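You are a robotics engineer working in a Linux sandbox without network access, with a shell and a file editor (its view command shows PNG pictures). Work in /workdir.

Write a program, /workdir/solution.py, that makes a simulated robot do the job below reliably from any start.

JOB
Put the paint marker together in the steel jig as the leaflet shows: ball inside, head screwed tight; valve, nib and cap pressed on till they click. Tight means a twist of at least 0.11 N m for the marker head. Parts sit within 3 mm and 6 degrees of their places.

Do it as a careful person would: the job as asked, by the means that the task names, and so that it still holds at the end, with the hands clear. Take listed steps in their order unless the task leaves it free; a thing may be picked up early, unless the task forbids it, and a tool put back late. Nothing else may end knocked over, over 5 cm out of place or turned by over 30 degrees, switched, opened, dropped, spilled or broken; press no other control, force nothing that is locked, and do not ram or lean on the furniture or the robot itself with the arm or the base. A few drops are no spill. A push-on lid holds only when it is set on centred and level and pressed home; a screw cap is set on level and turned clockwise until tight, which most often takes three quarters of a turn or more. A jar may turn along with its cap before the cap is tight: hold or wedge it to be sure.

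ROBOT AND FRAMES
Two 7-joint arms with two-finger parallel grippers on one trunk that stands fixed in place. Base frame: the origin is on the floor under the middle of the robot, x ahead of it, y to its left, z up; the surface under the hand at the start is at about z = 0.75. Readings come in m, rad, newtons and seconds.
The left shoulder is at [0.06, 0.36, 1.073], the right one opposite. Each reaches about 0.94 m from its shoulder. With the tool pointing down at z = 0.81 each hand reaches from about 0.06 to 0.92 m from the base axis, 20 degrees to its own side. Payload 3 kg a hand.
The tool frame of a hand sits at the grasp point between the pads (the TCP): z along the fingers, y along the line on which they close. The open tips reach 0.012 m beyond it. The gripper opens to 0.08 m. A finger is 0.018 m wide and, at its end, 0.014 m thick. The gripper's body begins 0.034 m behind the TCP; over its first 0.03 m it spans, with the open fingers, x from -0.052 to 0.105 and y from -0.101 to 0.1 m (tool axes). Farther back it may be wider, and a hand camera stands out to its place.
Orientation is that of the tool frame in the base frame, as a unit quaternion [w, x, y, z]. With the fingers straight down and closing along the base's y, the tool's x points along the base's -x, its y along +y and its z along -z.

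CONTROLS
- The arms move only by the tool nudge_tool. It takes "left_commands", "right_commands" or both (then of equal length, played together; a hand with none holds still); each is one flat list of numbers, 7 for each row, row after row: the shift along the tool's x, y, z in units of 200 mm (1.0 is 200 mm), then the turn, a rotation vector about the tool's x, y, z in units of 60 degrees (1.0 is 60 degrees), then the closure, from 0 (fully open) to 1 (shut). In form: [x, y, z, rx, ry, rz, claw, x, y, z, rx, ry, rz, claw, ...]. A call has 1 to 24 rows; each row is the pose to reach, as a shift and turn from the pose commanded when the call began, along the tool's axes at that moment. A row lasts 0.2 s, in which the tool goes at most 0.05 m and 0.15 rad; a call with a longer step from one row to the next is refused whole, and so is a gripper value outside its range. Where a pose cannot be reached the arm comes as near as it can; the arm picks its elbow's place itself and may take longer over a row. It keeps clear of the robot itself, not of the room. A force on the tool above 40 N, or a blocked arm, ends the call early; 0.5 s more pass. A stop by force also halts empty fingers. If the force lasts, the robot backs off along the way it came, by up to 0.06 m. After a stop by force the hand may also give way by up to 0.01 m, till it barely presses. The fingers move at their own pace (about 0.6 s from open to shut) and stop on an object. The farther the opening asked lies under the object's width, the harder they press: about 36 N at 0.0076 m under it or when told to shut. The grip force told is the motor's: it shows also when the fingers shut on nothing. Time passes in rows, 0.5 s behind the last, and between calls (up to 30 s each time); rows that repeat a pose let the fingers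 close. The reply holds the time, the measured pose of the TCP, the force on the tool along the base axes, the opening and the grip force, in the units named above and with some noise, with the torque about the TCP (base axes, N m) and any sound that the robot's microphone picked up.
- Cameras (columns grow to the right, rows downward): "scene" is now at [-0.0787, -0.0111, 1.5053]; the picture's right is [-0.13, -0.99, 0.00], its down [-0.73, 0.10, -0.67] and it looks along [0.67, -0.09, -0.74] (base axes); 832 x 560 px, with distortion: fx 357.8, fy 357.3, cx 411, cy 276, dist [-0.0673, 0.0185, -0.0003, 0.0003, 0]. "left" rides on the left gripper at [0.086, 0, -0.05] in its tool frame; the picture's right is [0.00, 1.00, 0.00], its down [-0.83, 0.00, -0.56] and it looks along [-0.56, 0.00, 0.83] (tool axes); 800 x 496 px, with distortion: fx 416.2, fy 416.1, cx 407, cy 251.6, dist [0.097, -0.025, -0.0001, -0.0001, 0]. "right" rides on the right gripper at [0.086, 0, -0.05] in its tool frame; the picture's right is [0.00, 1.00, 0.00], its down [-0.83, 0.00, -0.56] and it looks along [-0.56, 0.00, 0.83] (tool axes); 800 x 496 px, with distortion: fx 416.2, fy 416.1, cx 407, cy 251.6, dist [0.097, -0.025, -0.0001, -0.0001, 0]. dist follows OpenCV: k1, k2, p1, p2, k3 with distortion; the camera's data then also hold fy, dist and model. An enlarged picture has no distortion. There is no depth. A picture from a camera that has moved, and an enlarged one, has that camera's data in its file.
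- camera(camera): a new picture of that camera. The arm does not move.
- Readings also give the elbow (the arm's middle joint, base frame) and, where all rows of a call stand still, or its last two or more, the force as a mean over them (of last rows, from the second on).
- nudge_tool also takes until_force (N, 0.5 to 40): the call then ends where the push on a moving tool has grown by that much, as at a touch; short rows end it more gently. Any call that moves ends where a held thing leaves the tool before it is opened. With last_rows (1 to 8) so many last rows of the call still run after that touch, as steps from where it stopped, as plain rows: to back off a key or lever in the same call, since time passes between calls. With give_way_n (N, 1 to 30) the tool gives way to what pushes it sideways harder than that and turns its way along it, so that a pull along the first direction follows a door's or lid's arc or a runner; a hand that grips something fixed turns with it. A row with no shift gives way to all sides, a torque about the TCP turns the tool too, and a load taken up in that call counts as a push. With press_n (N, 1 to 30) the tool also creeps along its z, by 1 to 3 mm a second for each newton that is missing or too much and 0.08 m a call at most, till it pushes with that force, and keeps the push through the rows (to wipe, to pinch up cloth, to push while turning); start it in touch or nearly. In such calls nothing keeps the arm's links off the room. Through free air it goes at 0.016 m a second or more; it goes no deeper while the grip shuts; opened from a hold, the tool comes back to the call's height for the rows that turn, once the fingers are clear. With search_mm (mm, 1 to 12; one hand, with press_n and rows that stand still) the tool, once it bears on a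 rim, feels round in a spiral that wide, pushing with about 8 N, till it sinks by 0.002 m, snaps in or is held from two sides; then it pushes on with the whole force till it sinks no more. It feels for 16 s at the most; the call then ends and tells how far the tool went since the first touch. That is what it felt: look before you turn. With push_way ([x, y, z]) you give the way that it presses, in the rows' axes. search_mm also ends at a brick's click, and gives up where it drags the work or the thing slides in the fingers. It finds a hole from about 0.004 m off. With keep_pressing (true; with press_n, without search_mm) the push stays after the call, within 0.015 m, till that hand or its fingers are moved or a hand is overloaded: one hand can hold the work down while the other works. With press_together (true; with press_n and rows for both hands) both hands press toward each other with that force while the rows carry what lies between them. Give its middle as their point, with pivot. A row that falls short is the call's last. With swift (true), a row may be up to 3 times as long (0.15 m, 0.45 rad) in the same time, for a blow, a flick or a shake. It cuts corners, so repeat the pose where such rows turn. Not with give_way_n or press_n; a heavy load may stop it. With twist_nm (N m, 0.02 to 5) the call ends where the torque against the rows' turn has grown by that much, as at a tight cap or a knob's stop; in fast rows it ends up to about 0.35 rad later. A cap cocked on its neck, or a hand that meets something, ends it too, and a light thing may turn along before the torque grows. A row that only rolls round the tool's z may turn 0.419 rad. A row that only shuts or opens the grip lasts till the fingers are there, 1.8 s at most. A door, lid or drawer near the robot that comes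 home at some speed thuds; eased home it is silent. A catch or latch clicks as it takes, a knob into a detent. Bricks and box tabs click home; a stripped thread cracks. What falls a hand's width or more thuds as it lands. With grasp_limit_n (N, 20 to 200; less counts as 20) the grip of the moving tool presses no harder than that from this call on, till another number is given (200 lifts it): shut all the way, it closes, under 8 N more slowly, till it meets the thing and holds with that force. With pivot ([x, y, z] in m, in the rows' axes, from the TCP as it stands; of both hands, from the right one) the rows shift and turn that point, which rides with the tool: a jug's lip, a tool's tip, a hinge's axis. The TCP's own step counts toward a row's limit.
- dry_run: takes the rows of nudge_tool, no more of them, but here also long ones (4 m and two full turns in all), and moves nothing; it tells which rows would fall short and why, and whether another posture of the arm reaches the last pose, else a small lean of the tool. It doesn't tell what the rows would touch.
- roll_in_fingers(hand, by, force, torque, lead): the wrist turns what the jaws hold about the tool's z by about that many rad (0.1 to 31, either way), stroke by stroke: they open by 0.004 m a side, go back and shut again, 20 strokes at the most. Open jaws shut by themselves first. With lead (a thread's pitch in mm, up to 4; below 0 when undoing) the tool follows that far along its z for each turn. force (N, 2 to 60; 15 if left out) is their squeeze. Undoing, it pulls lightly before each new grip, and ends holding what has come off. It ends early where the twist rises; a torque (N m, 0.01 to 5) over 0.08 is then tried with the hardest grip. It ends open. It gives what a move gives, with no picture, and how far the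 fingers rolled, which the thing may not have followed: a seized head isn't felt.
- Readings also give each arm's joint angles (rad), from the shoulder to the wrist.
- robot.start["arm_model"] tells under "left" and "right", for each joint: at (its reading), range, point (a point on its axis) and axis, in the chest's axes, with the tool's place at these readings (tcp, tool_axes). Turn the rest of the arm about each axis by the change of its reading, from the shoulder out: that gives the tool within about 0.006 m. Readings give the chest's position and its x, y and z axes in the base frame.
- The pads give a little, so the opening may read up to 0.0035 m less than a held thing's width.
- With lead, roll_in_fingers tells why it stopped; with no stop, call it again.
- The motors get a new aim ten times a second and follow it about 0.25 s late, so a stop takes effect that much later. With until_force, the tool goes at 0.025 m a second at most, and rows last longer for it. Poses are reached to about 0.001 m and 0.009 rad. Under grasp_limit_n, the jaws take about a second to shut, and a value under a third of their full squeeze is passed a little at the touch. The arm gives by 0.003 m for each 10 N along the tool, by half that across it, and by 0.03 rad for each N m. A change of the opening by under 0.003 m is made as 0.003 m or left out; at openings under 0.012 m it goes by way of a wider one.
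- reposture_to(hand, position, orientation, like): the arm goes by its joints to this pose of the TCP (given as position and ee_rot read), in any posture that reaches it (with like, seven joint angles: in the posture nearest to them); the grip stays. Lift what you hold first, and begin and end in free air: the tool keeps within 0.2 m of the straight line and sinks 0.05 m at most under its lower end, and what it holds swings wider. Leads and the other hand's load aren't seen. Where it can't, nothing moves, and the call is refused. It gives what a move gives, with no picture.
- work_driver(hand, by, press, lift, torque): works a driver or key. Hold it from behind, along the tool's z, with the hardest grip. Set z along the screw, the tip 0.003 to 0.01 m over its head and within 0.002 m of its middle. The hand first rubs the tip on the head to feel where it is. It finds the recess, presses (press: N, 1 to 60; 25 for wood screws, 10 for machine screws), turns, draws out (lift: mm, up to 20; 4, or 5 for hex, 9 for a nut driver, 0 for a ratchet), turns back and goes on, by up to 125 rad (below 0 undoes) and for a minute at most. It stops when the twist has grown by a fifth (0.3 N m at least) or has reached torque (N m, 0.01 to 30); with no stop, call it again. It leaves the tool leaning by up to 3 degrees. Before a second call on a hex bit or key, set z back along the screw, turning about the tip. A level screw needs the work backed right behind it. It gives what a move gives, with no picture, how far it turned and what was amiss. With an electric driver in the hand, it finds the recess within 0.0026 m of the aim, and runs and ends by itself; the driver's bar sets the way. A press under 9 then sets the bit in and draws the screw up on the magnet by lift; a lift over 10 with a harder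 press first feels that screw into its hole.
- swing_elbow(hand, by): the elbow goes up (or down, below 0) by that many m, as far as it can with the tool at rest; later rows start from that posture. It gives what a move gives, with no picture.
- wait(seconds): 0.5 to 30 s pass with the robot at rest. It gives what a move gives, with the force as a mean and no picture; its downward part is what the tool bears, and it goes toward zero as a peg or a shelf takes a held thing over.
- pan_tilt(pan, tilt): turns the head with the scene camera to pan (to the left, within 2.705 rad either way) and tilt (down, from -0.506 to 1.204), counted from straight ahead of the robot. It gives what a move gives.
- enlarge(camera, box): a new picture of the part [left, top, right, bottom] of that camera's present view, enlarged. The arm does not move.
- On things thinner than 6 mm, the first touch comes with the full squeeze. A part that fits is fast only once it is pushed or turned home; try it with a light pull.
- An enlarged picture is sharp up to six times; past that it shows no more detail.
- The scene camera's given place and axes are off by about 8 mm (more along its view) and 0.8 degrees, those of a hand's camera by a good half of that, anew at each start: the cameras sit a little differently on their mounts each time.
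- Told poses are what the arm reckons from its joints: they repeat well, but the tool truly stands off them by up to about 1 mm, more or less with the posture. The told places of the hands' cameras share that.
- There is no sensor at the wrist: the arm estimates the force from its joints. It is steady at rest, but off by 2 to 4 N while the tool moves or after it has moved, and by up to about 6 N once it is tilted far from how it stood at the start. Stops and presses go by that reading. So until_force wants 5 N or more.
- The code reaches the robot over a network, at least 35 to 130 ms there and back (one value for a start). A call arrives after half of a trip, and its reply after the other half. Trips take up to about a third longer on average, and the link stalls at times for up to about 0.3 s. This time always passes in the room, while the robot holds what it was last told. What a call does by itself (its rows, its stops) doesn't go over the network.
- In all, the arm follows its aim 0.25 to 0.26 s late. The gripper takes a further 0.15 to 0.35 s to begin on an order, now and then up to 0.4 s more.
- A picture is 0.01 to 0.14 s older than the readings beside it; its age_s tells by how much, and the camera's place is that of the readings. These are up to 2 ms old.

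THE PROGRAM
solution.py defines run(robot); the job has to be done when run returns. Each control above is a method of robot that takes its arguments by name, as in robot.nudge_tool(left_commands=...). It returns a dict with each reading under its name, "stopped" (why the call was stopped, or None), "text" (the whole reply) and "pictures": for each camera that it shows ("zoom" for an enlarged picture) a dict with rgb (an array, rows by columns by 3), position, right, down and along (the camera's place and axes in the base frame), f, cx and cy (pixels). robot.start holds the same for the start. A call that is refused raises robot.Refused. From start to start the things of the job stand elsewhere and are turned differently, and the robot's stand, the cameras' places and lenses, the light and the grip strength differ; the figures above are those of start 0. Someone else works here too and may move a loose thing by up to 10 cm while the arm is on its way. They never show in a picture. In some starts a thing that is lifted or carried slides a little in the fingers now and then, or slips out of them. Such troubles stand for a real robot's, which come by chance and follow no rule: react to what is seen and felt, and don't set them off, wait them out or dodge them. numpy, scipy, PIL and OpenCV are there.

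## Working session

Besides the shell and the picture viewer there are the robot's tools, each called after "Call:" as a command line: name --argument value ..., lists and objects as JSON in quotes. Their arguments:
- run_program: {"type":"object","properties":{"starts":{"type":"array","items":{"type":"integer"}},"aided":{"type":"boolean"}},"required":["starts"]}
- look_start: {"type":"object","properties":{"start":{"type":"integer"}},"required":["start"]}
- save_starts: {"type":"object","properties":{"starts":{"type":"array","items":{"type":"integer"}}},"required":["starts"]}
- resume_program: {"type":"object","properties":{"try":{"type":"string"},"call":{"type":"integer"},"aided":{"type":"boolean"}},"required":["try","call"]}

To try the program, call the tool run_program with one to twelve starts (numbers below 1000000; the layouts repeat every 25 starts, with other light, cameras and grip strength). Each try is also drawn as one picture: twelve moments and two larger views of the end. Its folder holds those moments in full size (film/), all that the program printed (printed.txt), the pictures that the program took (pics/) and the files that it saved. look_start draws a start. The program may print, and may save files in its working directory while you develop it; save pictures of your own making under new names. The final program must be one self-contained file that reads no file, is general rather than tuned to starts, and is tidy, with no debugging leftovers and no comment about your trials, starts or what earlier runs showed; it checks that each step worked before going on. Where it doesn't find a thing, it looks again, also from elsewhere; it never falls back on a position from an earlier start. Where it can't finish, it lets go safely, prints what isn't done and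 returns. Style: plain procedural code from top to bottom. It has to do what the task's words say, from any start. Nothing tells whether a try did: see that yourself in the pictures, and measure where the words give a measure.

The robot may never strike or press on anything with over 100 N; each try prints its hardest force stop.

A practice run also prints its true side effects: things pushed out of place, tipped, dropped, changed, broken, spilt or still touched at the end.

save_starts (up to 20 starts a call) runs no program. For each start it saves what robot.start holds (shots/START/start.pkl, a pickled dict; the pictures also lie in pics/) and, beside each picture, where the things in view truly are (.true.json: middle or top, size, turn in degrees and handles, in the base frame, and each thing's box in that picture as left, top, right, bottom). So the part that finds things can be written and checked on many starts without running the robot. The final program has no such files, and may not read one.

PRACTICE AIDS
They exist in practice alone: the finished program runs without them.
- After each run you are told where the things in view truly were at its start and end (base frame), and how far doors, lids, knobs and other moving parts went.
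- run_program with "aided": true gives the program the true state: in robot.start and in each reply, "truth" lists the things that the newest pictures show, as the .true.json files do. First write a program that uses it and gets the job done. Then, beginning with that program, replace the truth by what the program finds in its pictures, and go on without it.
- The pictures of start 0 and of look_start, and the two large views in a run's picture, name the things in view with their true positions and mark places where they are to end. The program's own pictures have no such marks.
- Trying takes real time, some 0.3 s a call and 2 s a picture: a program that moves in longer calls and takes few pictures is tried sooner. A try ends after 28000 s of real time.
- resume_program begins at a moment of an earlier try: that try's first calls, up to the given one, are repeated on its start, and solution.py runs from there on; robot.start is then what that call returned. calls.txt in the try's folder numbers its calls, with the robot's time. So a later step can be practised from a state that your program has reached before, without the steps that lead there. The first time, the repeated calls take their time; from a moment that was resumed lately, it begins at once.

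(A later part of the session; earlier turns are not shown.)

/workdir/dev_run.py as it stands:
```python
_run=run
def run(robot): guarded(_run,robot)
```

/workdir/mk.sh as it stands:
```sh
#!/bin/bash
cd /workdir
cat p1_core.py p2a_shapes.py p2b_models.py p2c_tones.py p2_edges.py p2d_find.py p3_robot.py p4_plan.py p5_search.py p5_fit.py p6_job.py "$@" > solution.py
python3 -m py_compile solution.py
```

```bash
cd /workdir && cat p2a_shapes.py p2b_models.py p2c_tones.py p2_edges.py p2d_find.py
```

```text
# ------------------------------------------------------------------ shapes

def solid(profile, tone, half=(0, 0), creased=True, lift=0.0):
    """A body swept from a profile of (radius, height) in mm, from the bottom round the outside to the top.

    With half, the sweep goes round a rectangle of those half sides, which gives a box with chamfered corners.
    """
    half = np.array(half) * MM
    if half.any():
        base, push, normal = [], [], []
        corners = half * np.array([[1, 1], [-1, 1], [-1, -1], [1, -1], [1, 1]])
        for k in range(4):
            run = np.linspace(corners[k], corners[k + 1], 14)[1:-1]
            base += [corners[k]] * 4 + list(run)
            push += [90 * k] * 2 + [90 * k + 90] * (2 + len(run))
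            normal += [90 * k, 90 * k + 45, 90 * k + 45] + [90 * k + 90] * (1 + len(run))
    else:
        base, push, normal = np.zeros((60, 2)), np.arange(60) * 6, np.arange(60) * 6
    push, normal = (about("z", np.array(degrees, float))[:, :, 0] for degrees in (push, normal))
    profile = (np.array(profile, float) + [0, lift]) * MM
    rings = np.pad(base, ((0, 0), (0, 1))) + profile[:, :1, None] * push + profile[:, 1:, None] * UP
    slope = unit(np.diff(profile, axis=0))
    tall = np.flatnonzero(np.diff(profile[:, 1]) > 1.6 * MM)
    slabs = [(profile[k:k + 2, 0].max(), max(profile[k, 1] - 1.6 * MM, profile[0, 1]),
              min(profile[k + 1, 1] + 1.6 * MM, profile[-1, 1])) for k in tall]
    return {"profile": profile, "tone": tone, "half": half, "creased": creased, "rings": rings, "normal": normal,
            "faces": slope[:, 1:, None] * normal - slope[:, :1, None] * UP, "slabs": slabs}


def sphere(radius, tone, lift=0.0):
    a = np.radians(np.linspace(-90, 90, 11))
    return solid(radius * np.c_[np.cos(a), np.sin(a)], tone, creased=False, lift=lift)


def off_axis(body, points):
    d = np.abs(points[..., :2]) - body["half"]
    return np.linalg.norm(np.maximum(d, 0), axis=-1) + np.minimum(d.max(-1), 0)


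def distance(shape, points):
    """How far points lie outside a shape (below 0: inside)."""
    least = np.full(points.shape[:-1], np.inf)
    for body in shape:
        out = off_axis(body, points)
        for radius, low, high in body["slabs"]:
            a, b = out - radius, np.maximum(low - points[..., 2], points[..., 2] - high)
            least = np.minimum(least, np.hypot(np.maximum(a, 0), np.maximum(b, 0)) + np.minimum(np.maximum(a, b), 0))
    return least


def hidden(shape, points, eye):
    """Which points the shape covers, seen from the eye."""
    way = points[:, None] + np.geomspace(0.7 * MM, 0.08, 26)[:, None] * unit(eye - points)[:, None]
    covered = np.zeros(len(points), bool)
    for body in shape:
        r, z = body["profile"].T
        within = (way[..., 2] > z[0] + 0.1 * MM) & (way[..., 2] < z[-1] - 0.1 * MM)
        out = np.maximum(np.abs(way[..., :2]) - body["half"], 0).sum(-1) if body["half"].any() else off_axis(body, way)
        covered |= (within & (out < np.interp(way[..., 2], z, r) - 0.15 * MM)).any(1)
    return covered


def outline(shape, eye, with_creases):
    """The shape's edges as seen from the eye: points, directions, outward normals and the tone inside."""
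    columns = []
    for body in shape:
        rings, faces, normal = body["rings"], body["faces"], body["normal"]
        facing = np.sum(faces * (eye - rings[:-1]), 2)
        front = facing > 0
        around = np.cross(UP, normal)
        for k in range(len(rings)):
            below, above = max(k - 1, 0), min(k, len(faces) - 1)
            rim = front[below] != front[above]
            crease = front[below] & front[above] & body["creased"] & (with_creases or below == above)
            keep = (rim | crease) & (body["profile"][k, 0] > 0.1 * MM)
            columns.append((rings[k, keep], around[keep], (faces[below] + faces[above])[keep],
                            np.where(rim[keep], body["tone"], "")))
        for k, j in zip(*np.nonzero(front != np.roll(front, -1, 1))):
            i = (j + 1) % len(normal)
            share = facing[k, j] / (facing[k, j] - facing[k, i])
            points, along = segments([rings[k:k + 2, j] * (1 - share) + rings[k:k + 2, i] * share], 1.0 * MM)[:2]
            columns.append((points, along, np.tile(faces[k, j], (len(points), 1)), np.full(len(points), body["tone"])))
    points, along, outward, tones = (np.concatenate(column) for column in zip(*columns))
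    keep = ~hidden(shape, points, eye) & (np.linalg.norm(np.cross(along, unit(eye - points)), axis=1) > 0.2)
    return points[keep], along[keep], outward[keep], tones[keep]


def rectangle(x, y, z):
    corners = np.array([[x, y, z], [-x, y, z], [-x, -y, z], [x, -y, z]])
    return [[corners[k - 1], corners[k]] for k in range(4)]


# Each part has its origin in the middle of its underside and z up, as it stands in the finished marker.
SHAPES = {
    "jig": [solid([(0, 0), (0.01, 0), (0.01, 36), (0, 36)], "pale", half=(50, 40))],
    "barrel": [solid([(0, 0), (0.01, 0), (3, 3), (3, 82), (0.01, 85), (0, 85)], "print", half=(20, 11), creased=False),
               solid([(11, 85), (11, 98.4), (10.4, 99), (9.2, 99)], "pale")],
    "ball": [sphere(6.5, "", lift=6.5)],
    "valve": [solid([(0, 0), (7, 0), (8.5, 1.5), (8.5, 12), (11.25, 12), (11.25, 14), (6, 14)], "blue"),
              solid([(6, 14), (6, 25), (5, 26), (0, 26)], "pale")],
    "ring": [solid([(6.5, 0), (10.5, 0), (10.5, 8.5), (6.5, 8.1)], "yellow")],
    "head": [solid([(13.3, 0), (15.7, 0), (15.7, 30), (11.4, 30), (11.4, 44.9), (7.8, 45)], "dark")],
    "nib": [solid([(0, 0), (6.4, 0), (7.5, 1), (7.5, 32), (4.5, 35), (0, 35)], "pale")],
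    "cap": [solid([(11.8, 0), (14.35, 0), (14.35, 39.2), (14.35, 41.4), (12.9, 42.9), (0, 42.9)], "pink")],
}


# ----------------------------------------------------------------- colours

def soft(value, width):
    return np.clip(0.5 + value / (2 * width), 0, 1).astype(np.float32)


def tone(view, name):
    """For each pixel, how much it looks like that material, from 0 to 1."""
    tones = view["tones"]
    if not tones:
        red, green, blue = cv2.split(np.log(cv2.GaussianBlur(view["rgb"], (0, 0), 1.0) + 0.016))
        a, b = red - green, green - blue
        light = (red + green + blue) / 3 - np.log(0.45)
        tint = np.abs(a) + np.abs(b)
        tones["pink"] = soft(a - b - 0.9, 0.3)
        tones["blue"] = soft(-a - b - 0.35, 0.15)
        tones["yellow"] = soft(b - 0.5 * a - 0.5, 0.12)
        tones["pale"] = soft(0.24 - tint, 0.1) * soft(light + 0.35, 0.15)
        tones["dark"] = soft(0.3 - tint, 0.12) * soft(-0.25 - light, 0.15)
        tones["print"] = np.minimum(tones["pale"] + soft(a - b - 0.3, 0.2) * soft(0.05 - b, 0.05), 1)
        tones["board"] = soft(b - a - 0.05, 0.04) * soft(a + b - 0.3, 0.08)
    return tones[name]


def make_view(rgb, eye, f, centre, free):
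    """A picture made ready for measuring, with the wood brought to a set brightness."""
    logs = np.log(rgb[::4, ::4][free[::4, ::4] > 0.5] + 0.016)
    wood = (logs[:, 0] - logs[:, 2] > 0.35) & (logs[:, 1] - logs[:, 2] > 0.12) & (logs[:, 1] - logs[:, 2] < 0.5)
    level = np.exp(np.median(logs[wood].mean(1))) if wood.sum() > 0.05 * len(wood) else 0.45
    return {"rgb": (rgb * np.clip(0.45 / level, 0.5, 2.0)).astype(np.float32), "eye": eye, "f": f,
            "centre": np.array(centre, float), "free": free, "tones": {}, "smooth": {}}


# ------------------------------------------------------------ edge fitting

def project(view, points):
    c = (np.asarray(points) - view["eye"][:3, 3]) @ view["eye"][:3, :3]
    return view["centre"] + view["f"] * c[..., :2] / np.maximum(c[..., 2:], 0.01)


def ray(view, pixel):
    xy = (np.asarray(pixel, float) - view["centre"]) / view["f"]
    return unit(np.concatenate([xy, np.ones(xy.shape[:-1] + (1,))], -1) @ view["eye"][:3, :3].T)


def sample(image, pixels):
    flat = pixels.reshape(len(pixels), -1, 2).astype(np.float32)
    values = cv2.remap(image, flat, None, cv2.INTER_LINEAR, borderMode=cv2.BORDER_REPLICATE)
    return values.reshape(pixels.shape[:-1] + image.shape[2:])


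def in_sight(view, pixels):
    height, width = view["rgb"].shape[:2]
    inside = np.all((pixels > 3) & (pixels < [width - 4, height - 4]), -1)
    return inside & (sample(view["free"], pixels) > 0.9)


def contrast(view, blur):
    """The picture as brightness and two colour differences, smoothed by about that many pixels."""
    blur = round(1.5 ** round(np.log(max(blur, 0.7)) / np.log(1.5)), 1)
    if blur not in view["smooth"]:
        mix = np.array([[0.3, 0.5, 0.2], [1.2, -1.2, 0.0], [0.6, 0.6, -1.2]], np.float32)
        view["smooth"][blur] = cv2.GaussianBlur(cv2.transform(view["rgb"] ** 0.6, mix), (0, 0), blur)
    return view["smooth"][blur]


def segments(lines, spacing):
    """Points and directions along straight edges."""
    points, along = [], []
    for a, b in np.asarray(lines, float):
        n = max(2, int(np.linalg.norm(b - a) / spacing))
        points.append(a + np.outer((np.arange(n) + 0.5) / n, b - a))
        along.append(np.tile(unit(b - a), (n, 1)))
    points = np.vstack(points)
    return points, np.vstack(along), np.zeros_like(points), np.full(len(points), "", "U8")


def find_edges(view, T, edges, reach):
    """For each edge point in sight: where it is, which way is across, how far off the picture's edge lies."""
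    points, along, outward, tones = edges
    points = apply(T, points)
    along = along @ T[:3, :3].T
    sight = points - view["eye"][:3, 3]
    across = unit(np.cross(along, sight))
    across *= np.where(np.sum(across * (outward @ T[:3, :3].T), 1) < 0, -1, 1)[:, None]
    pixel = np.linalg.norm(sight, axis=1).mean() / view["f"]
    step = max(reach / 10, 0.7 * pixel)
    offsets = step * np.arange(-14, 15)
    lines = points[:, None] + offsets[:, None] * across[:, None]
    pixels = project(view, lines[:, :, None] + 2 * step * np.arange(-1, 2)[:, None] * along[:, None, None])
    colours = sample(contrast(view, 0.6 * step / pixel), pixels).mean(2)
    strength = np.linalg.norm(colours[:, 4:-2] - colours[:, 2:-4], axis=2)
    for name in set(tones) - {""}:
        own = tones == name
        total = np.cumsum(sample(tone(view, name), pixels[own]).mean(2), 1)
        fall = (total[:, 2:-4] - np.pad(total, ((0, 0), (1, 0)))[:, :-7] - total[:, 6:] + total[:, 3:-3]) / 3
        strength[own] *= 0.35 + np.clip(fall, -0.25, 1)
    offsets = offsets[3:-3]
    peak = (strength[:, 1:-1] >= strength[:, :-2]) & (strength[:, 1:-1] > strength[:, 2:])
    liking = peak * np.sqrt(strength[:, 1:-1]) * np.exp(-0.5 * (offsets[1:-1] / max(reach, 4 * step)) ** 2)
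    best, rows = 1 + liking.argmax(1), np.arange(len(points))
    a, b, c = strength[rows, best - 1], strength[rows, best], strength[rows, best + 1]
    off = offsets[best] + step * np.clip(0.5 * (a - c) / np.minimum(a - 2 * b + c, -1e-9), -0.5, 0.5)
    weight = np.clip((b - 0.012) / 0.04, 0, 1) * (liking.max(1) > 0)
    seen = in_sight(view, pixels[:, [11, 14, 17], 1]).all(1)
    return points[seen], across[seen], off[seen], weight[seen], seen


def fit_edges(edges_of, T, views, reaches, slack=(0.02, 0.02, 0.02, 0.5, 0.5, 0.5)):
    """Moves a pose till its edges lie on the pictures'; slack says how far it may stray (m, rad).

    Returns the pose and the share of the edges in sight that the pictures bear out.
    """
    first, T, support = T, T.copy(), 0.0
    hold = np.diag(1 / np.square(slack))
    for reach in reaches:
        found = [find_edges(view, T, edges_of(T, view, reach), reach)[:4] for view in views]
        points, across, off, weight = (np.concatenate(column) for column in zip(*found))
        if len(off) < 12:
            return T, 0.0
        J = np.hstack([across, np.cross(points - T[:3, 3], across)])
        strayed = np.r_[T[:3, 3] - first[:3, 3], turn_vector(T[:3, :3] @ first[:3, :3].T)]
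        move = np.zeros(6)
        for scale in reach * np.array([1.0, 0.6, 0.35, 0.25, 0.2, 0.2]):
            w = weight / (1 + ((off - J @ move) / scale) ** 2) ** 2 / (4 * scale) ** 2
            move = np.linalg.solve(J.T @ (w[:, None] * J) + hold, J.T @ (w * off) - hold @ strayed)
        T = pose(turn(move[3:]) @ T[:3, :3], T[:3, 3] + move[:3])
        support = np.mean(weight * np.exp(-0.5 * ((off - J @ move) / (0.35 * reach)) ** 2))
    return T, support


# ----------------------------------------------------------- finding parts

TABLE_Z = 0.75
BOARD_Z = 0.758
BALL_GLINT = [sphere(4.5, "pale", lift=8.6)]
JIG_TOP = [solid([(0, 35.9), (0.01, 35.9), (0.01, 36), (0, 36)], "pale", half=(49.5, 39.5))]
LOOKS = dict(SHAPES, ball=BALL_GLINT, jig=JIG_TOP)
HEIGHT = {name: max(body["profile"][-1, 1] for body in shape) for name, shape in SHAPES.items()}
LYING = [(90, 0), (74, 0), (106, 0), (0, 0), (180, 0)]
RESTS = {
    "jig": [(0, 0)], "barrel": [(0, 0), (90, 0), (90, 90)], "ball": [(0, 0)],
    "valve": [(0, 0), (76, 0), (115, 0), (180, 0)], "ring": [(0, 0), (32, 0), (90, 0)],
    "head": LYING, "nib": LYING, "cap": LYING,
}


def surface(shape):
    return np.vstack([body["rings"].reshape(-1, 3) for body in shape])


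def middle(name, T):
    return apply(T, HEIGHT[name] / 2 * UP)


def jig_edges(T, view, reach):
    """The jig's top has 2 mm chamfers: two lines each in a close fit, their middle in a rough one."""
    lines = []
    for inset in (0, 2) if reach < 1.2 * MM else (1,):
        x, y, z = 23.5 + inset, 14.5 + inset, 34 + inset
        lines += rectangle(50 - inset, 40 - inset, z) + rectangle(x, y, z)
        lines += [[[a * x, b * 17, z], [a * x, b * 37, z]] for a in (-1, 1) for b in (-1, 1) if inset]
    points, along, outward, tones = segments(np.array(lines) * MM, 2 * MM)
    rim = (np.abs(points[:, :2]) > [48.9 * MM, 38.9 * MM]) & (np.abs(along[:, :2]) < 0.5)
    outward[:, :2] = rim * np.sign(points[:, :2])
    return points, along, outward, np.where(rim.any(1), "pale", "")


def label_edges(eye):
    """The border of the pink label on the side of the barrel that faces the eye."""
    side = np.sign(eye[1])
    lines = np.array(rectangle(20.7, 11, 14))[:, :, [0, 2, 1]] * [1, side, 1] + [0, 0, 65.35]
    points, along, outward, tones = segments(lines * MM, 1.5 * MM)
    seen = unit(eye - points)[:, 1] * side > 0.2
    return points[seen], along[seen], (points - points.mean(0))[seen], np.full(seen.sum(), "pink")


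def edges_of(name):
    def edges(T, view, reach):
        eye = apply(inverse(T), view["eye"][:3, 3])
        found = outline(LOOKS[name], eye, reach < 0.65 * MM)
        if name in ("barrel", "marker"):
            found = [np.concatenate(pair) for pair in zip(found, label_edges(eye))]
        return [column[found[0][:, 2] > 0.04] for column in found] if name == "marker" else found
    return jig_edges if name == "jig" else edges


def on_level(view, pixel, z):
    way = ray(view, pixel)
    return view["eye"][:3, 3] + way * ((z - view["eye"][2, 3]) / np.minimum(way[..., 2], -0.05))[..., None]


def paint(shape, T, view, size):
    """Draws which of the shape's bodies each pixel shows (0: none)."""
    canvas = np.zeros(size, np.uint8)
    pieces = [(number, apply(T, body["rings"][k:k + 2].reshape(-1, 3))) for number, body in enumerate(shape, 1)
              for k in range(len(body["rings"]) - 1) if body["profile"][k + 1, 1] > body["profile"][k, 1]]
    for number, points in sorted(pieces, key=lambda piece: -np.linalg.norm(piece[1].mean(0) - view["eye"][:3, 3])):
        hull = cv2.convexHull(np.round(16 * project(view, points)).astype(np.int32))
        cv2.fillConvexPoly(canvas, hull, number, cv2.LINE_8, 4)
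    return canvas


def guesses(name, view, pixel, play):
    """Resting poses of a part within play (m) of a pixel, best match of its colours first."""
    shape, grain = LOOKS[name], (1.6 if name in ("jig", "barrel") else 0.55) * MM
    span = np.linalg.norm(surface(SHAPES[name]) - HEIGHT[name] / 2 * UP, axis=1).max() + 8 * grain
    far = np.linalg.norm(on_level(view, pixel, BOARD_Z + 0.015) - view["eye"][:3, 3])
    small = {"eye": pose(swing(view["eye"][:3, 2], ray(view, pixel)) @ view["eye"][:3, :3], view["eye"][:3, 3]),
             "f": far / grain}
    inner, outer = int(1.15 * span / grain), int((1.15 * span + play) / grain) + 1
    window = dict(small, centre=np.array([outer, outer], float))
    grid = np.stack(np.meshgrid(*[np.arange(2 * outer + 1)] * 2), -1)
    source = project(view, small["eye"][:3, 3] + ray(window, grid))
    known = in_sight(view, source)
    maps = [np.where(known, sample(cv2.GaussianBlur(tone(view, body["tone"]), (0, 0), 0.4 * view["f"] / small["f"]),
                                   source), np.float32(0.2)) for body in shape]
    results = []
    for tilt, roll in RESTS[name]:
        round_about = tilt % 180 == 0 and name not in ("jig", "barrel")
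        for yaw in [0] if round_about else range(0, 180 if tilt == 0 else 360, 10 if name == "jig" else 15):
            R = about("z", yaw) @ about("y", tilt) @ about("z", roll)
            centre = R @ (HEIGHT[name] / 2 * UP)
            level = BOARD_Z - 3 * MM + centre[2] - (surface(SHAPES[name]) @ R[2]).min()
            T = pose(R, on_level(view, pixel, level) - centre)
            canvas = paint(shape, T, dict(small, centre=np.array([inner, inner], float)), (2 * inner + 1,) * 2)
            band = (cv2.dilate(canvas, cv2.getStructuringElement(cv2.MORPH_ELLIPSE, (11, 11))) > 0) & (canvas == 0)
            score = sum(cv2.matchTemplate(seen, ((canvas == number) / np.sum(canvas > 0)).astype(np.float32),
                                          cv2.TM_CCORR) for number, seen in enumerate(maps, 1))
            score -= cv2.matchTemplate(np.maximum.reduce(maps), (band / band.sum()).astype(np.float32), cv2.TM_CCORR)
            _, best, _, place = cv2.minMaxLoc(score)
            results.append((best, pose(R, on_level(window, np.add(place, inner), level) - centre)))
    return sorted(results, key=lambda result: -result[0])


def flipped(name, T):
    return T @ pose(about("x", 180.0), HEIGHT[name] * UP)


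def refine(name, T, views, first=3 * MM, stray=0.01, turning=0.25):
    """Fits a part's pose to the pictures, from a guess that is good to about first."""
    last = {"ball": 1.0, "jig": 0.7}.get(name, 0.5) * MM
    reaches = list(np.geomspace(max(first, last), last, 5)) + [last]
    return fit_edges(edges_of(name), T, views, reaches, (stray,) * 3 + (1e-4 if name == "ball" else turning,) * 3)


def likeness(name, T, view):
    """How well the colours in and round a part's outline bear it out, from -1 to 1."""
    canvas = paint(LOOKS[name], T, view, view["free"].shape)
    border = (8 if name in ("jig", "barrel") else 2.8) * MM * view["f"] / np.linalg.norm(T[:3, 3] - view["eye"][:3, 3])
    away = cv2.distanceTransform(np.uint8(canvas == 0), cv2.DIST_L2, 3)
    inside, band = (canvas > 0) & (view["free"] > 0.5), (away > 0) & (away < border) & (view["free"] > 0.5)
    if inside.sum() < 50 or band.sum() < 50:
        return 0.0
    maps = np.array([tone(view, body["tone"]) for body in LOOKS[name]])
    return np.choose(canvas[inside] - 1, maps[:, inside]).mean() - maps[:, band].max(0).mean()
```

```bash
cd /workdir && cat offl.py t18.py t19.py t20.py; ls runs; ls runs/022_start0
```

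```text
import glob
for _f in ['p1_core.py','p2a_shapes.py','p2b_models.py','p2c_tones.py','p2_edges.py','p2d_find.py','p3_robot.py']+['p4_plan.py','p5_search.py','p5_fit.py','p6_job.py']+['dev_common.py']: exec(compile(open(_f).read(),_f,'exec'))
from mont import mont
def offline(pk):
    state.update(pickle.load(open(pk,'rb')))
    rep={}
    for h in HANDS:
        G=pose(DOWN,[0.3,0.4*SIDE[h],1.15]); rep[h+'_joint angles']=solve(h,G[None])[0][0]; rep[h+'_position']=G[:3,3]; rep[h+'_ee_rot']=[0,0,1,0]; rep[h+'_grip_width']=0.08
    state['reply']=rep
def why(name,top=3):
    T=state['at'][name]; rows=[]
    names=['board','n1','n2','n3','leaf','tape','cam','cal','wall']+list(state['at'])
    ways=grasps(name,HOLD[name],LEANS,2.8*MM); pk=pickings(name,ways)
    print('  ',name,middle(name,T)*1000,'ax',T[:3,2],'picks',len(pk),{(w['hand'][0],w['kind'][1],w['kind'][3]) for w in pk})
    for w in ways if not pk else ():
        P=T@w['grasp']
        if P[2,2]<-0.55 and abs(P[2,1])<0.55:
            b=np.concatenate([carried((P@shift(-k*UP))[None],gripper(w['opening'])) for k in (0,0.008,0.02,0.04)],1)
            g0=clearance(b,[])[0]; g=[g0]+[clearance(b,[o])[0] for o in obstacles(name)]
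            rows.append((min(g),w['kind'],[((['table']+names)[i],round(float(x)*1000,1)) for i,x in enumerate(g) if x<0.003 and (i==0 or x<g0)]))
    for r in sorted(rows,key=lambda r:-r[0])[:top]: print('      ',r[1:])
def truthful():
    state['board']=shift(state['truth'][FULL['board']]['centre'][:2]+[0.75])
    for n,T in state['at'].items():
        c=np.array(state['truth'][FULL[n]]['centre']); T=shift(c-middle(n,T))@T; state['at'][n]=rested(n,T,T[:3,3]+UP,0.0015)
def loadview(f):
    p=pickle.load(open(f,'rb'))
    v=dict(rgb=cv2.imdecode(p['rgb'],1).astype(np.float32)/170,eye=p['eye'],f=p['f'],centre=p['centre'],free=cv2.imdecode(p['free'],0).astype(np.float32),tones={},smooth={})
    return v,p
shown=[]
def dshow(v,items,tag):
    im=np.clip(v['rgb'][...,::-1]*255,0,255).astype(np.uint8).copy(); im[v['free']<0.5]//=2
    for T,ed in items:
        e=ed(T,v,0.0005)
        for u,t in zip(project(v,apply(T,e[0])),e[3]):
            if abs(u).max()<5000: cv2.circle(im,tuple(int(x) for x in np.round(u*8)),8,(0,255,0) if t else (0,0,255),-1,cv2.LINE_AA,3)
    cv2.putText(im,tag,(5,20),0,0.7,(255,255,0),2); shown.append(im)
exec(open('offl.py').read())
import sys
for d in sys.argv[1:]:
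    offline(d+'/s0.pkl'); out=d[-7:]; truthful(); t0=time.time()
    for n in HOLD:
        for k in range(3):
            w=choose(n)
            if w: out+=' | %s %s %s %.1f'%(n[:3],w['hand'][0],','.join('%g'%x for x in w['kind'][:3]),w['total']); break
            w=choose_loose(n)
            if not w: out+=' | %s STUCK'%n; break
            state['at'].pop(n); p=placings(n,w)[0]; state['at'][n]=settled(n,p['part'])
            out+=' | MOVE %s %s %s %.1f/%.1f up%d'%(n,w['hand'][0],w['kind'][1:],w['cost'],w['total'],p['part'][2,2]>0.5)
        state['at'].pop(n)
        if n=='barrel': state['at']['marker']=seat('barrel',0)
        model_marker(list(HOLD)[:list(HOLD).index(n)+1])
    print(out,'%.0fs'%(time.time()-t0),flush=True)
exec(open('offl.py').read())
for s,name in ((7,'nib'),(11,'valve')):
    offline('runs/022_start%d/s0.pkl'%s); truthful()
    for n in HOLD:
        if n==name: break
        state['at'].pop(n)
        if n=='barrel': state['at']['marker']=seat('barrel',0)
        model_marker(list(HOLD)[:list(HOLD).index(n)+1])
    for ways in (grasps(name,HOLD[name],LEANS,2.8*MM),loose_grasps(name)):
        P=state['at'][name]@np.array([w['grasp'] for w in ways]); ok=(P[:,2,2]<-0.55)&(np.abs(P[:,2,1])<0.55)
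        c=np.array([hand_cost(P[k:k+1],ways[k]['opening'],obstacles(name))[0] if ok[k] else np.inf for k in range(len(P))]); f=np.flatnonzero(np.isfinite(c))
        print(s,name,ok.sum(),len(f),{ways[k]['kind'][1:] for k in f})
        if len(f):
          for h in HANDS:
            q,st=solve(h,P[f]); T=forward(h,q)[0]; miss=np.linalg.norm(T[:,:3,3]-P[f][:,:3,3],axis=1); k=miss.argmin()
            qb,sb=solve(h,P[f]@shift(-STAND_OFF*UP),q,12)
            print('   ',h,np.isfinite(st).sum(),np.isfinite(st+sb).sum(),'miss %.1f'%(miss[k]*1000),ways[f[k]]['kind'],q[k],'armgap',clearance(arm_balls(h,q),obstacles()).max())

    for w in pickings(name,loose_grasps(name))[:4]: print(w['hand'],w['kind'],w['cost'],len(placings(name,w)))
    if name=='valve':
        P=P[f]; q,st=solve('right',P); k=np.isfinite(st); print(clearance(arm_balls('right',q[k]),obstacles())*1000, forward('right',q[k])[1][0], state['at']['marker'][:3,3])
exec(open('offl.py').read())
offline('runs/022_start11/s0.pkl'); truthful(); t0=time.time(); print(shut_in_later(),time.time()-t0); print(choose_loose('valve')); state['at'].pop('barrel'); w=choose_loose('valve'); print(w['hand'],w['kind'],w['cost'],w['q'],gap_angle(w['grasp'],w['approach']))
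003_start0
004_start0
005_start0
006_start0
007_start0
008_start1
008_start7
009_start0
009_start11
009_start15
009_start18
009_start19
009_start2
009_start21
009_start24
009_start3
009_start5
009_start7
009_start8
010_start28
010_start32
010_start34
010_start43
011_start28
011_start43
012_start1
013_start1
014_start10
014_start14
014_start22
015_start10
015_start22
016_start10
016_start22
017_start10
018_start10
019_start10
020_start10
021_start22
022_start0
022_start1
022_start10
022_start11
022_start2
022_start3
022_start4
022_start5
022_start6
022_start7
022_start8
022_start9
calls.txt
d001_tile.jpg
d002_tile.jpg
d003_tile.jpg
d004_tile.jpg
d005_jig.jpg
d006_barrel.jpg
d007_head.jpg
d008_cap.jpg
d009_valve.jpg
d010_ring.jpg
d011_nib.jpg
d012_ball.jpg
film
film.png
pics
printed.txt
s0.pkl
solution.py
v001_tile.pkl
v002_tile.pkl
v003_tile.pkl
v004_tile.pkl
v005_jig.pkl
v006_barrel.pkl
v007_head.pkl
v008_cap.pkl
v009_valve.pkl
v010_ring.pkl
v011_nib.pkl
v012_ball.pkl
```

```bash
cd /workdir && ./mk.sh dev_common.py dev_run.py && echo ok
```

```text
ok
```

Call:
run_program --starts '[22,5,0,13]' --aided true

```text
start 22: the program ran to its end; ended at 867 s after 591 calls; force stops 0; side effects: none; picture: runs/023_start22/film.png
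truly, at the start (base frame, m): steel jig middle [0.603, -0.002, 0.776], turned 179.0 degrees; marker barrel middle [0.734, 0.006, 0.807], turned -32.0 degrees; mixing ball middle [0.479, 0.131, 0.764], turned -133.0 degrees; yellow flow ring middle [0.748, 0.114, 0.762], turned -96.0 degrees; marker valve middle [0.664, 0.096, 0.771], turned 1.0 degrees; marker head middle [0.425, 0.021, 0.766], turned -178.0 degrees; marker nib middle [0.715, 0.06, 0.765], turned -21.0 degrees; marker cap middle [0.524, 0.123, 0.772], turned 146.0 degrees; purple tape roll middle [0.468, -0.211, 0.772], turned 0.0 degrees; paint marker leaflet middle [0.65, -0.348, 0.883], turned -180.0 degrees; paint marker board middle [0.63, 0.05, 0.761], turned -180.0 degrees
truly, at the end (base frame, m): steel jig middle [0.603, -0.002, 0.776], turned 179.0 degrees; marker barrel middle [0.603, -0.001, 0.819], turned -1.0 degrees; mixing ball middle [0.603, 0.001, 0.78], turned -5.0 degrees; yellow flow ring middle [0.603, -0.001, 0.876], turned -98.0 degrees; marker valve middle [0.603, -0.001, 0.87], turned -90.0 degrees; marker head middle [0.603, -0.001, 0.879], turned 161.0 degrees; marker nib middle [0.603, -0.001, 0.905], turned 40.0 degrees; marker cap middle [0.603, -0.001, 0.909], turned 22.0 degrees

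start 5: the program ran to its end; ended at 369 s after 276 calls; force stops 0; side effects: none; picture: runs/023_start5/film.png
truly, at the start (base frame, m): steel jig middle [0.486, 0.033, 0.776], turned 153.0 degrees; marker barrel middle [0.783, -0.073, 0.807], turned -113.0 degrees; mixing ball middle [0.661, -0.013, 0.764], turned -167.0 degrees; yellow flow ring middle [0.654, -0.048, 0.762], turned 62.0 degrees; marker valve middle [0.719, 0.008, 0.771], turned -24.0 degrees; marker head middle [0.605, -0.051, 0.774], turned -164.0 degrees; marker nib middle [0.729, -0.104, 0.762], turned -142.0 degrees; marker cap middle [0.644, 0.102, 0.769], turned 130.0 degrees; paint marker leaflet middle [0.65, -0.398, 0.883], turned -180.0 degrees; purple tape roll middle [0.468, -0.261, 0.772], turned 0.0 degrees; paint marker board middle [0.63, 0.0, 0.761], turned 180.0 degrees
truly, at the end (base frame, m): steel jig middle [0.486, 0.033, 0.776], turned 153.0 degrees; marker barrel middle [0.548, 0.177, 0.799], turned 91.0 degrees; mixing ball middle [0.661, -0.013, 0.764], turned -167.0 degrees; yellow flow ring middle [0.654, -0.048, 0.762], turned 62.0 degrees; marker valve middle [0.719, 0.008, 0.771], turned -24.0 degrees; marker head middle [0.605, -0.051, 0.774], turned -164.0 degrees; marker nib middle [0.729, -0.104, 0.762], turned -142.0 degrees; marker cap middle [0.644, 0.102, 0.769], turned 130.0 degrees; purple tape roll middle [0.468, -0.261, 0.772], turned 0.0 degrees

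start 0: the program ran to its end; ended at 989 s after 671 calls; force stops 0; side effects: none; picture: runs/023_start0/film.png
truly, at the start (base frame, m): steel jig middle [0.609, -0.124, 0.776], turned 23.0 degrees; marker barrel middle [0.763, -0.196, 0.773], turned -99.0 degrees; mixing ball middle [0.513, -0.003, 0.764], turned 151.0 degrees; yellow flow ring middle [0.699, -0.016, 0.762], turned 145.0 degrees; marker valve middle [0.814, -0.015, 0.761], turned -84.0 degrees; marker head middle [0.635, 0.029, 0.774], turned 139.0 degrees; marker nib middle [0.444, 0.039, 0.758], turned 5.0 degrees; marker cap middle [0.766, -0.058, 0.772], turned 84.0 degrees; paint marker leaflet middle [0.65, -0.448, 0.883], turned -180.0 degrees; purple tape roll middle [0.468, -0.311, 0.772], turned 0.0 degrees; paint marker board middle [0.63, -0.05, 0.761], turned -180.0 degrees
truly, at the end (base frame, m): steel jig middle [0.609, -0.124, 0.776], turned 22.0 degrees; marker barrel middle [0.61, -0.124, 0.819], turned -157.0 degrees; mixing ball middle [0.611, -0.126, 0.78], turned 154.0 degrees; yellow flow ring middle [0.61, -0.124, 0.876], turned -69.0 degrees; marker valve middle [0.61, -0.124, 0.87], turned -124.0 degrees; marker head middle [0.61, -0.124, 0.879], turned 67.0 degrees; marker nib middle [0.61, -0.124, 0.905], turned -75.0 degrees; marker cap middle [0.61, -0.124, 0.909], turned 67.0 degrees; purple tape roll middle [0.468, -0.311, 0.772], turned 0.0 degrees
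truly, parts that move: computer monitor power button slides from 0 (shut) to 4 (open) mm: -0 at the start, -0 to -0 on the way, -0 at the end

start 13: the program ran to its end; ended at 189 s after 142 calls; force stops 0; side effects: none; picture: runs/023_start13/film.png
truly, at the start (base frame, m): steel jig middle [0.637, -0.009, 0.776], turned -168.0 degrees; marker barrel middle [0.618, 0.126, 0.807], turned -72.0 degrees; mixing ball middle [0.546, -0.025, 0.764], turned 175.0 degrees; yellow flow ring middle [0.505, 0.052, 0.762], turned -52.0 degrees; marker valve middle [0.777, 0.088, 0.772], turned -14.0 degrees; marker head middle [0.783, 0.036, 0.774], turned -45.0 degrees; marker nib middle [0.682, 0.082, 0.765], turned -103.0 degrees; marker cap middle [0.499, 0.107, 0.772], turned 33.0 degrees; paint marker leaflet middle [0.651, -0.351, 0.883], turned 179.0 degrees; purple tape roll middle [0.468, -0.211, 0.772], turned 0.0 degrees; paint marker board middle [0.63, 0.05, 0.761], turned 180.0 degrees
truly, at the end (base frame, m): steel jig middle [0.637, -0.009, 0.776], turned -168.0 degrees; marker barrel middle [0.618, 0.126, 0.807], turned -72.0 degrees; mixing ball middle [0.546, -0.025, 0.764], turned 175.0 degrees; yellow flow ring middle [0.505, 0.052, 0.762], turned -52.0 degrees; marker valve middle [0.777, 0.088, 0.772], turned -14.0 degrees; marker head middle [0.783, 0.036, 0.774], turned -45.0 degrees; marker nib middle [0.682, 0.082, 0.765], turned -103.0 degrees; marker cap middle [0.499, 0.107, 0.772], turned 33.0 degrees
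```

```bash
cd /workdir && grep -v '^$' runs/023_start13/printed.txt | cut -c1-220 | head -70
```

```text
   seen jig 1 sup 0.54 col 0.91 [0.54] [639.26  -8.72 776.42] ax [0. 0. 1.] err [2.26 0.28 0.42] tilt 0/0 gap -0.7
   seen barrel 1 sup 0.50 col 0.79 [0.5  0.33 0.29 0.42 0.47 0.48] [619.96 125.75 807.61] ax [-0. -0.  1.] err [ 1.96 -0.25  0.61] tilt 0/0 gap -1.5
   seen head 1 sup 0.40 col 0.84 [0.34 0.4  0.3  0.24 0.15 0.23] [786.51  36.59 773.65] ax [-0.66  0.75  0.01] err [ 3.51  0.59 -0.35] tilt 89/90 gap -4.2
   seen cap 1 sup 0.75 col 0.97 [0.75 0.64 0.48 0.54 0.36 0.52 0.64 0.51] [501.81 106.6  772.5 ] ax [ 0.95 -0.31  0.01] err [ 2.81 -0.4   0.5 ] tilt 89/90 gap -1.9
   seen valve 1 sup 0.67 col 0.89 [0.67] [780.24  88.04 771.6 ] ax [0.05 0.08 1.  ] err [ 3.24  0.04 -0.4 ] tilt 5/6 gap -1.4
   seen ring 1 sup 0.95 col 0.72 [0.95 0.71 0.5  0.48 0.31 0.67] [507.6   51.9  762.22] ax [-0.01  0.01  1.  ] err [ 2.6  -0.1   0.22] tilt 0/0 gap -1.6
   seen nib 1 sup 0.80 col 0.95 [0.8  0.55 0.49 0.57 0.48 0.47 0.52 0.51] [684.48  82.09 765.63] ax [-0.05  1.   -0.01] err [2.48 0.09 0.63] tilt 90/90 gap 0.0
   seen ball 1 sup 0.72 col 0.91 [0.72] [548.53 -25.02 764.5 ] ax [0. 0. 1.] err [ 2.53 -0.02  0.5 ] tilt 0/0 gap -2.8
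   board moved [-1.92  0.02]
   seen jig 2 sup 0.59 col 0.92 [0.57 0.58] [636.91  -8.44 776.38] ax [-0. -0.  1.] err [-0.09  0.56  0.38] tilt 0/0 gap -1.6
   seen jig 1 sup 0.54 col 0.90 [0.54 0.54] [638.27  -8.6  776.26] ax [0. 0. 1.] err [1.27 0.4  0.26] tilt 0/0 gap -0.4
   seen barrel 1 sup 0.50 col 0.79 [0.5  0.23 0.33 0.37 0.5  0.47 0.47] [619.04 125.89 807.58] ax [-0. -0.  1.] err [ 1.04 -0.11  0.58] tilt 0/0 gap -1.6
   seen head 1 sup 0.41 col 0.84 [0.36 0.41 0.27 0.25 0.18 0.2  0.41] [784.98  36.72 773.67] ax [-0.66  0.75  0.  ] err [ 1.98  0.72 -0.33] tilt 89/90 gap -3.4
   seen cap 1 sup 0.75 col 0.97 [0.75 0.64 0.48 0.55 0.4  0.52 0.75 0.64 0.64] [500.77 106.7  772.46] ax [ 0.95 -0.31  0.01] err [ 1.77 -0.3   0.46] tilt 89/90 gap -1.6
   seen valve 1 sup 0.68 col 0.89 [0.68 0.68] [778.77  88.14 771.64] ax [0.06 0.08 0.99] err [ 1.77  0.14 -0.36] tilt 5/6 gap -0.3
   seen ring 1 sup 0.96 col 0.72 [0.96 0.51 0.53 0.33 0.71 0.35 0.96] [506.53  52.01 762.2 ] ax [-0.01  0.01  1.  ] err [1.53 0.01 0.2 ] tilt 0/0 gap -1.4
   seen nib 1 sup 0.85 col 0.95 [0.85 0.5  0.56 0.57 0.5  0.49 0.85 0.52 0.52] [683.33  82.2  765.58] ax [-0.05  1.   -0.01] err [1.33 0.2  0.58] tilt 90/90 gap 0.1
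   seen ball 1 sup 0.68 col 0.92 [0.66 0.68] [547.55 -24.94 764.5 ] ax [0. 0. 1.] err [1.55 0.06 0.5 ] tilt 0/0 gap 0.4
barrel choose left (58, 0, 0, 0) 0.91
   board moved [1.41 0.94]
   seen barrel 2 sup 0.43 col 0.72 [0.59 0.09 0.11 0.22 0.2  0.15 0.59 0.87 0.87] [617.84 126.78 796.06] ax [ 0.   -0.01 -1.  ] err [ -0.16   0.78 -10.94] tilt 179/0 gap -14.1
   seen jig 1 sup 0.54 col 0.91 [0.54 0.54] [639.29  -9.05 776.32] ax [0. 0. 1.] err [ 2.29 -0.05  0.32] tilt 0/0 gap -0.1
   seen barrel 1 sup 0.62 col 0.76 [0.5  0.24 0.33 0.37 0.62 0.38 0.47] [617.6  125.85 800.41] ax [ 0.01 -0.   -1.  ] err [-0.4  -0.15 -6.59] tilt 179/0 gap -15.3
   seen head 1 sup 0.49 col 0.85 [0.35 0.49 0.27 0.22 0.16 0.2  0.42] [786.96  35.99 773.14] ax [-0.65  0.76 -0.03] err [ 3.96 -0.01 -0.86] tilt 91/90 gap -8.6
   seen cap 1 sup 0.75 col 0.97 [0.65 0.48 0.75 0.54 0.38 0.53 0.75 0.64 0.65] [501.72 106.45 772.51] ax [ 0.95 -0.31  0.01] err [ 2.72 -0.55  0.51] tilt 89/90 gap -1.7
   seen valve 1 sup 0.67 col 0.89 [0.66 0.67] [780.2   87.63 771.61] ax [0.05 0.08 1.  ] err [ 3.2  -0.37 -0.39] tilt 5/6 gap 0.7
   seen ring 1 sup 0.95 col 0.72 [0.95 0.71 0.51 0.33 0.46 0.68 0.95] [507.5   51.76 762.22] ax [-0.01  0.01  1.  ] err [ 2.5  -0.24  0.22] tilt 0/0 gap -1.4
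   seen nib 1 sup 0.83 col 0.95 [0.83 0.51 0.57 0.58 0.52 0.49 0.83 0.54 0.54] [684.45  81.78 765.62] ax [-0.05  1.   -0.01] err [ 2.45 -0.22  0.62] tilt 90/90 gap 0.3
   seen ball 1 sup 0.75 col 0.91 [0.74 0.75] [548.59 -25.21 764.5 ] ax [0. 0. 1.] err [ 2.59 -0.21  0.5 ] tilt 0/0 gap 1.5
   seen jig 1 sup 0.55 col 0.91 [0.55 0.55] [638.99  -9.3  776.31] ax [-0. -0.  1.] err [ 1.99 -0.3   0.31] tilt 0/0 gap -0.2
   seen barrel 1 sup 0.62 col 0.76 [0.5  0.29 0.33 0.42 0.62 0.44 0.47] [617.4  125.61 800.34] ax [ 0.01 -0.   -1.  ] err [-0.6  -0.39 -6.66] tilt 179/0 gap -15.3
   seen head 1 sup 0.41 col 0.84 [0.35 0.31 0.41 0.26 0.16 0.2  0.41] [786.08  35.92 773.71] ax [-0.66  0.75 -0.  ] err [ 3.08 -0.08 -0.29] tilt 90/90 gap -3.8
   seen cap 1 sup 0.75 col 0.97 [0.64 0.48 0.54 0.75 0.4  0.52 0.75 0.64 0.64] [501.56 106.2  772.51] ax [ 0.95 -0.31  0.01] err [ 2.56 -0.8   0.51] tilt 89/90 gap -1.7
   seen valve 1 sup 0.66 col 0.88 [0.66 0.66] [779.99  87.39 771.59] ax [0.05 0.08 1.  ] err [ 2.99 -0.61 -0.41] tilt 5/6 gap 0.6
   seen ring 1 sup 0.97 col 0.72 [0.97 0.72 0.42 0.43 0.69 0.66 0.97] [507.29  51.5  762.23] ax [-0.01  0.01  1.  ] err [ 2.29 -0.5   0.23] tilt 0/0 gap -1.2
   seen nib 1 sup 0.80 col 0.95 [0.8  0.5  0.57 0.57 0.48 0.5  0.8  0.53 0.53] [684.2   81.51 765.62] ax [-0.05  1.   -0.01] err [ 2.2  -0.49  0.62] tilt 90/90 gap 0.3
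   seen ball 1 sup 0.71 col 0.91 [0.7  0.71] [548.3  -25.55 764.5 ] ax [0. 0. 1.] err [ 2.3  -0.55  0.5 ] tilt 0/0 gap 0.4
   seen jig 1 sup 0.55 col 0.91 [0.54 0.55] [638.24  -9.18 776.25] ax [0. 0. 1.] err [ 1.24 -0.18  0.25] tilt 0/0 gap -0.5
   seen barrel 1 sup 0.62 col 0.76 [0.5  0.33 0.29 0.4  0.62 0.44 0.47] [616.74 125.61 799.93] ax [ 0.01 -0.   -1.  ] err [-1.26 -0.39 -7.07] tilt 179/0 gap -15.7
   seen head 1 sup 0.42 col 0.84 [0.38 0.42 0.28 0.25 0.16 0.2  0.4 ] [785.12  36.06 773.68] ax [-0.66  0.76  0.  ] err [ 2.12  0.06 -0.32] tilt 89/90 gap -4.0
   seen cap 1 sup 0.75 col 0.97 [0.64 0.48 0.75 0.54 0.4  0.52 0.75 0.64 0.64] [500.84 106.22 772.48] ax [ 0.95 -0.31  0.01] err [ 1.84 -0.78  0.48] tilt 89/90 gap -1.8
   seen valve 1 sup 0.68 col 0.89 [0.67 0.68] [778.89  87.44 771.62] ax [0.06 0.08 1.  ] err [ 1.89 -0.56 -0.38] tilt 5/6 gap 0.1
   seen ring 1 sup 0.95 col 0.71 [0.95 0.5  0.42 0.73 0.33 0.32 0.95] [506.57  51.53 762.24] ax [-0.01  0.01  1.  ] err [ 1.57 -0.47  0.24] tilt 1/0 gap -1.5
   seen nib 1 sup 0.81 col 0.95 [0.81 0.53 0.57 0.58 0.5  0.5  0.81 0.54 0.54] [683.34  81.61 765.61] ax [-0.05  1.   -0.01] err [ 1.34 -0.39  0.61] tilt 90/90 gap 0.0
   seen ball 1 sup 0.73 col 0.91 [0.71 0.73] [547.59 -25.39 764.5 ] ax [0. 0. 1.] err [ 1.59 -0.39  0.5 ] tilt 0/0 gap 1.0
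   seen jig 1 sup 0.54 col 0.91 [0.54 0.54] [638.44  -9.28 776.27] ax [-0. -0.  1.] err [ 1.44 -0.28  0.27] tilt 0/0 gap -0.3
   seen barrel 1 sup 0.62 col 0.77 [0.5  0.33 0.34 0.36 0.62 0.43 0.47] [617.07 125.58 800.2 ] ax [ 0.01 -0.   -1.  ] err [-0.93 -0.42 -6.8 ] tilt 179/0 gap -15.5
   seen head 1 sup 0.41 col 0.83 [0.36 0.31 0.41 0.25 0.16 0.2  0.41] [785.44  35.73 773.63] ax [-0.66  0.75  0.01] err [ 2.44 -0.27 -0.37] tilt 89/90 gap -3.6
   seen cap 1 sup 0.75 col 0.97 [0.64 0.48 0.75 0.54 0.4  0.53 0.59 0.64 0.5 ] [501.15 106.38 772.47] ax [ 0.95 -0.32  0.01] err [ 2.15 -0.62  0.47] tilt 89/90 gap -1.8
   seen valve 1 sup 0.67 col 0.89 [0.66 0.67] [779.28  87.16 771.62] ax [0.06 0.08 1.  ] err [ 2.28 -0.84 -0.38] tilt 5/6 gap 0.5
   seen ring 1 sup 0.94 col 0.72 [0.93 0.71 0.53 0.43 0.68 0.33 0.94] [506.82  51.67 762.21] ax [-0.01  0.01  1.  ] err [ 1.82 -0.33  0.21] tilt 0/0 gap -1.1
   seen nib 1 sup 0.83 col 0.95 [0.83 0.48 0.58 0.54 0.53 0.5  0.83 0.51 0.5 ] [683.7   81.48 765.6 ] ax [-0.05  1.   -0.01] err [ 1.7  -0.52  0.6 ] tilt 90/90 gap -0.0
   seen ball 1 sup 0.70 col 0.92 [0.69 0.7 ] [547.62 -25.4  764.5 ] ax [0. 0. 1.] err [ 1.62 -0.4   0.5 ] tilt 0/0 gap 0.0
   seen jig 1 sup 0.55 col 0.90 [0.54 0.55] [639.28  -8.96 776.3 ] ax [-0. -0.  1.] err [2.28 0.04 0.3 ] tilt 0/0 gap -0.3
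   seen barrel 1 sup 0.62 col 0.77 [0.5  0.33 0.23 0.37 0.62 0.43 0.47] [617.69 125.89 800.18] ax [ 0.01 -0.   -1.  ] err [-0.31 -0.11 -6.82] tilt 179/0 gap -15.5
   seen head 1 sup 0.41 col 0.84 [0.39 0.41 0.31 0.25 0.18 0.23 0.41] [786.43  36.28 773.65] ax [-0.66  0.75  0.01] err [ 3.43  0.28 -0.35] tilt 89/90 gap -4.0
   seen cap 1 sup 0.75 col 0.97 [0.75 0.48 0.65 0.54 0.4  0.54 0.58 0.65 0.58] [501.82 106.46 772.51] ax [ 0.95 -0.31  0.01] err [ 2.82 -0.54  0.51] tilt 89/90 gap -2.0
   seen valve 1 sup 0.68 col 0.89 [0.68 0.68] [780.13  87.73 771.61] ax [0.05 0.08 1.  ] err [ 3.13 -0.27 -0.39] tilt 5/6 gap 1.2
   seen ring 1 sup 0.93 col 0.72 [0.93 0.7  0.33 0.59 0.41 0.35 0.93] [507.59  51.79 762.24] ax [-0.01  0.01  1.  ] err [ 2.59 -0.21  0.24] tilt 1/0 gap -1.5
   seen nib 1 sup 0.85 col 0.94 [0.85 0.55 0.51 0.55 0.49 0.5  0.85 0.52 0.52] [684.46  81.86 765.61] ax [-0.05  1.   -0.01] err [ 2.46 -0.14  0.61] tilt 90/90 gap 0.3
   seen ball 1 sup 0.72 col 0.92 [0.71 0.72] [548.57 -25.17 764.5 ] ax [0. 0. 1.] err [ 2.57 -0.17  0.5 ] tilt 0/0 gap 0.6
   seen jig 1 sup 0.54 col 0.91 [0.54 0.54] [639.33  -9.32 776.33] ax [0. 0. 1.] err [ 2.33 -0.32  0.33] tilt 0/0 gap -0.0
   seen barrel 1 sup 0.62 col 0.76 [0.5  0.24 0.34 0.37 0.62 0.43 0.47] [617.64 125.6  800.43] ax [ 0.01 -0.   -1.  ] err [-0.36 -0.4  -6.57] tilt 179/0 gap -15.3
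   seen head 1 sup 0.41 col 0.83 [0.35 0.41 0.31 0.24 0.19 0.22 0.41] [786.51  35.87 773.57] ax [-0.66  0.75  0.02] err [ 3.51 -0.13 -0.43] tilt 89/90 gap -1.3
   seen cap 1 sup 0.75 col 0.97 [0.75 0.54 0.64 0.49 0.4  0.54 0.75 0.64 0.64] [501.77 106.14 772.51] ax [ 0.95 -0.31  0.01] err [ 2.77 -0.86  0.51] tilt 89/90 gap -1.6
   seen valve 1 sup 0.69 col 0.89 [0.69 0.69] [780.23  87.41 771.63] ax [0.06 0.08 1.  ] err [ 3.23 -0.59 -0.37] tilt 5/6 gap 0.7
   seen ring 1 sup 0.94 col 0.71 [0.94 0.49 0.4  0.71 0.68 0.33 0.94] [507.56  51.45 762.24] ax [-0.01  0.01  1.  ] err [ 2.56 -0.55  0.24] tilt 1/0 gap -1.2
   seen nib 1 sup 0.80 col 0.95 [0.8  0.49 0.55 0.56 0.52 0.47 0.8  0.51 0.51] [684.53  81.52 765.61] ax [-0.05  1.   -0.01] err [ 2.53 -0.48  0.61] tilt 90/90 gap 0.3
   seen ball 1 sup 0.71 col 0.91 [0.7  0.71] [548.54 -25.6  764.5 ] ax [0. 0. 1.] err [ 2.54 -0.6   0.5 ] tilt 0/0 gap -0.0
   seen jig 1 sup 0.55 col 0.91 [0.54 0.55] [638.68  -9.39 776.27] ax [-0. -0.  1.] err [ 1.68 -0.39  0.27] tilt 0/0 gap -0.3
```

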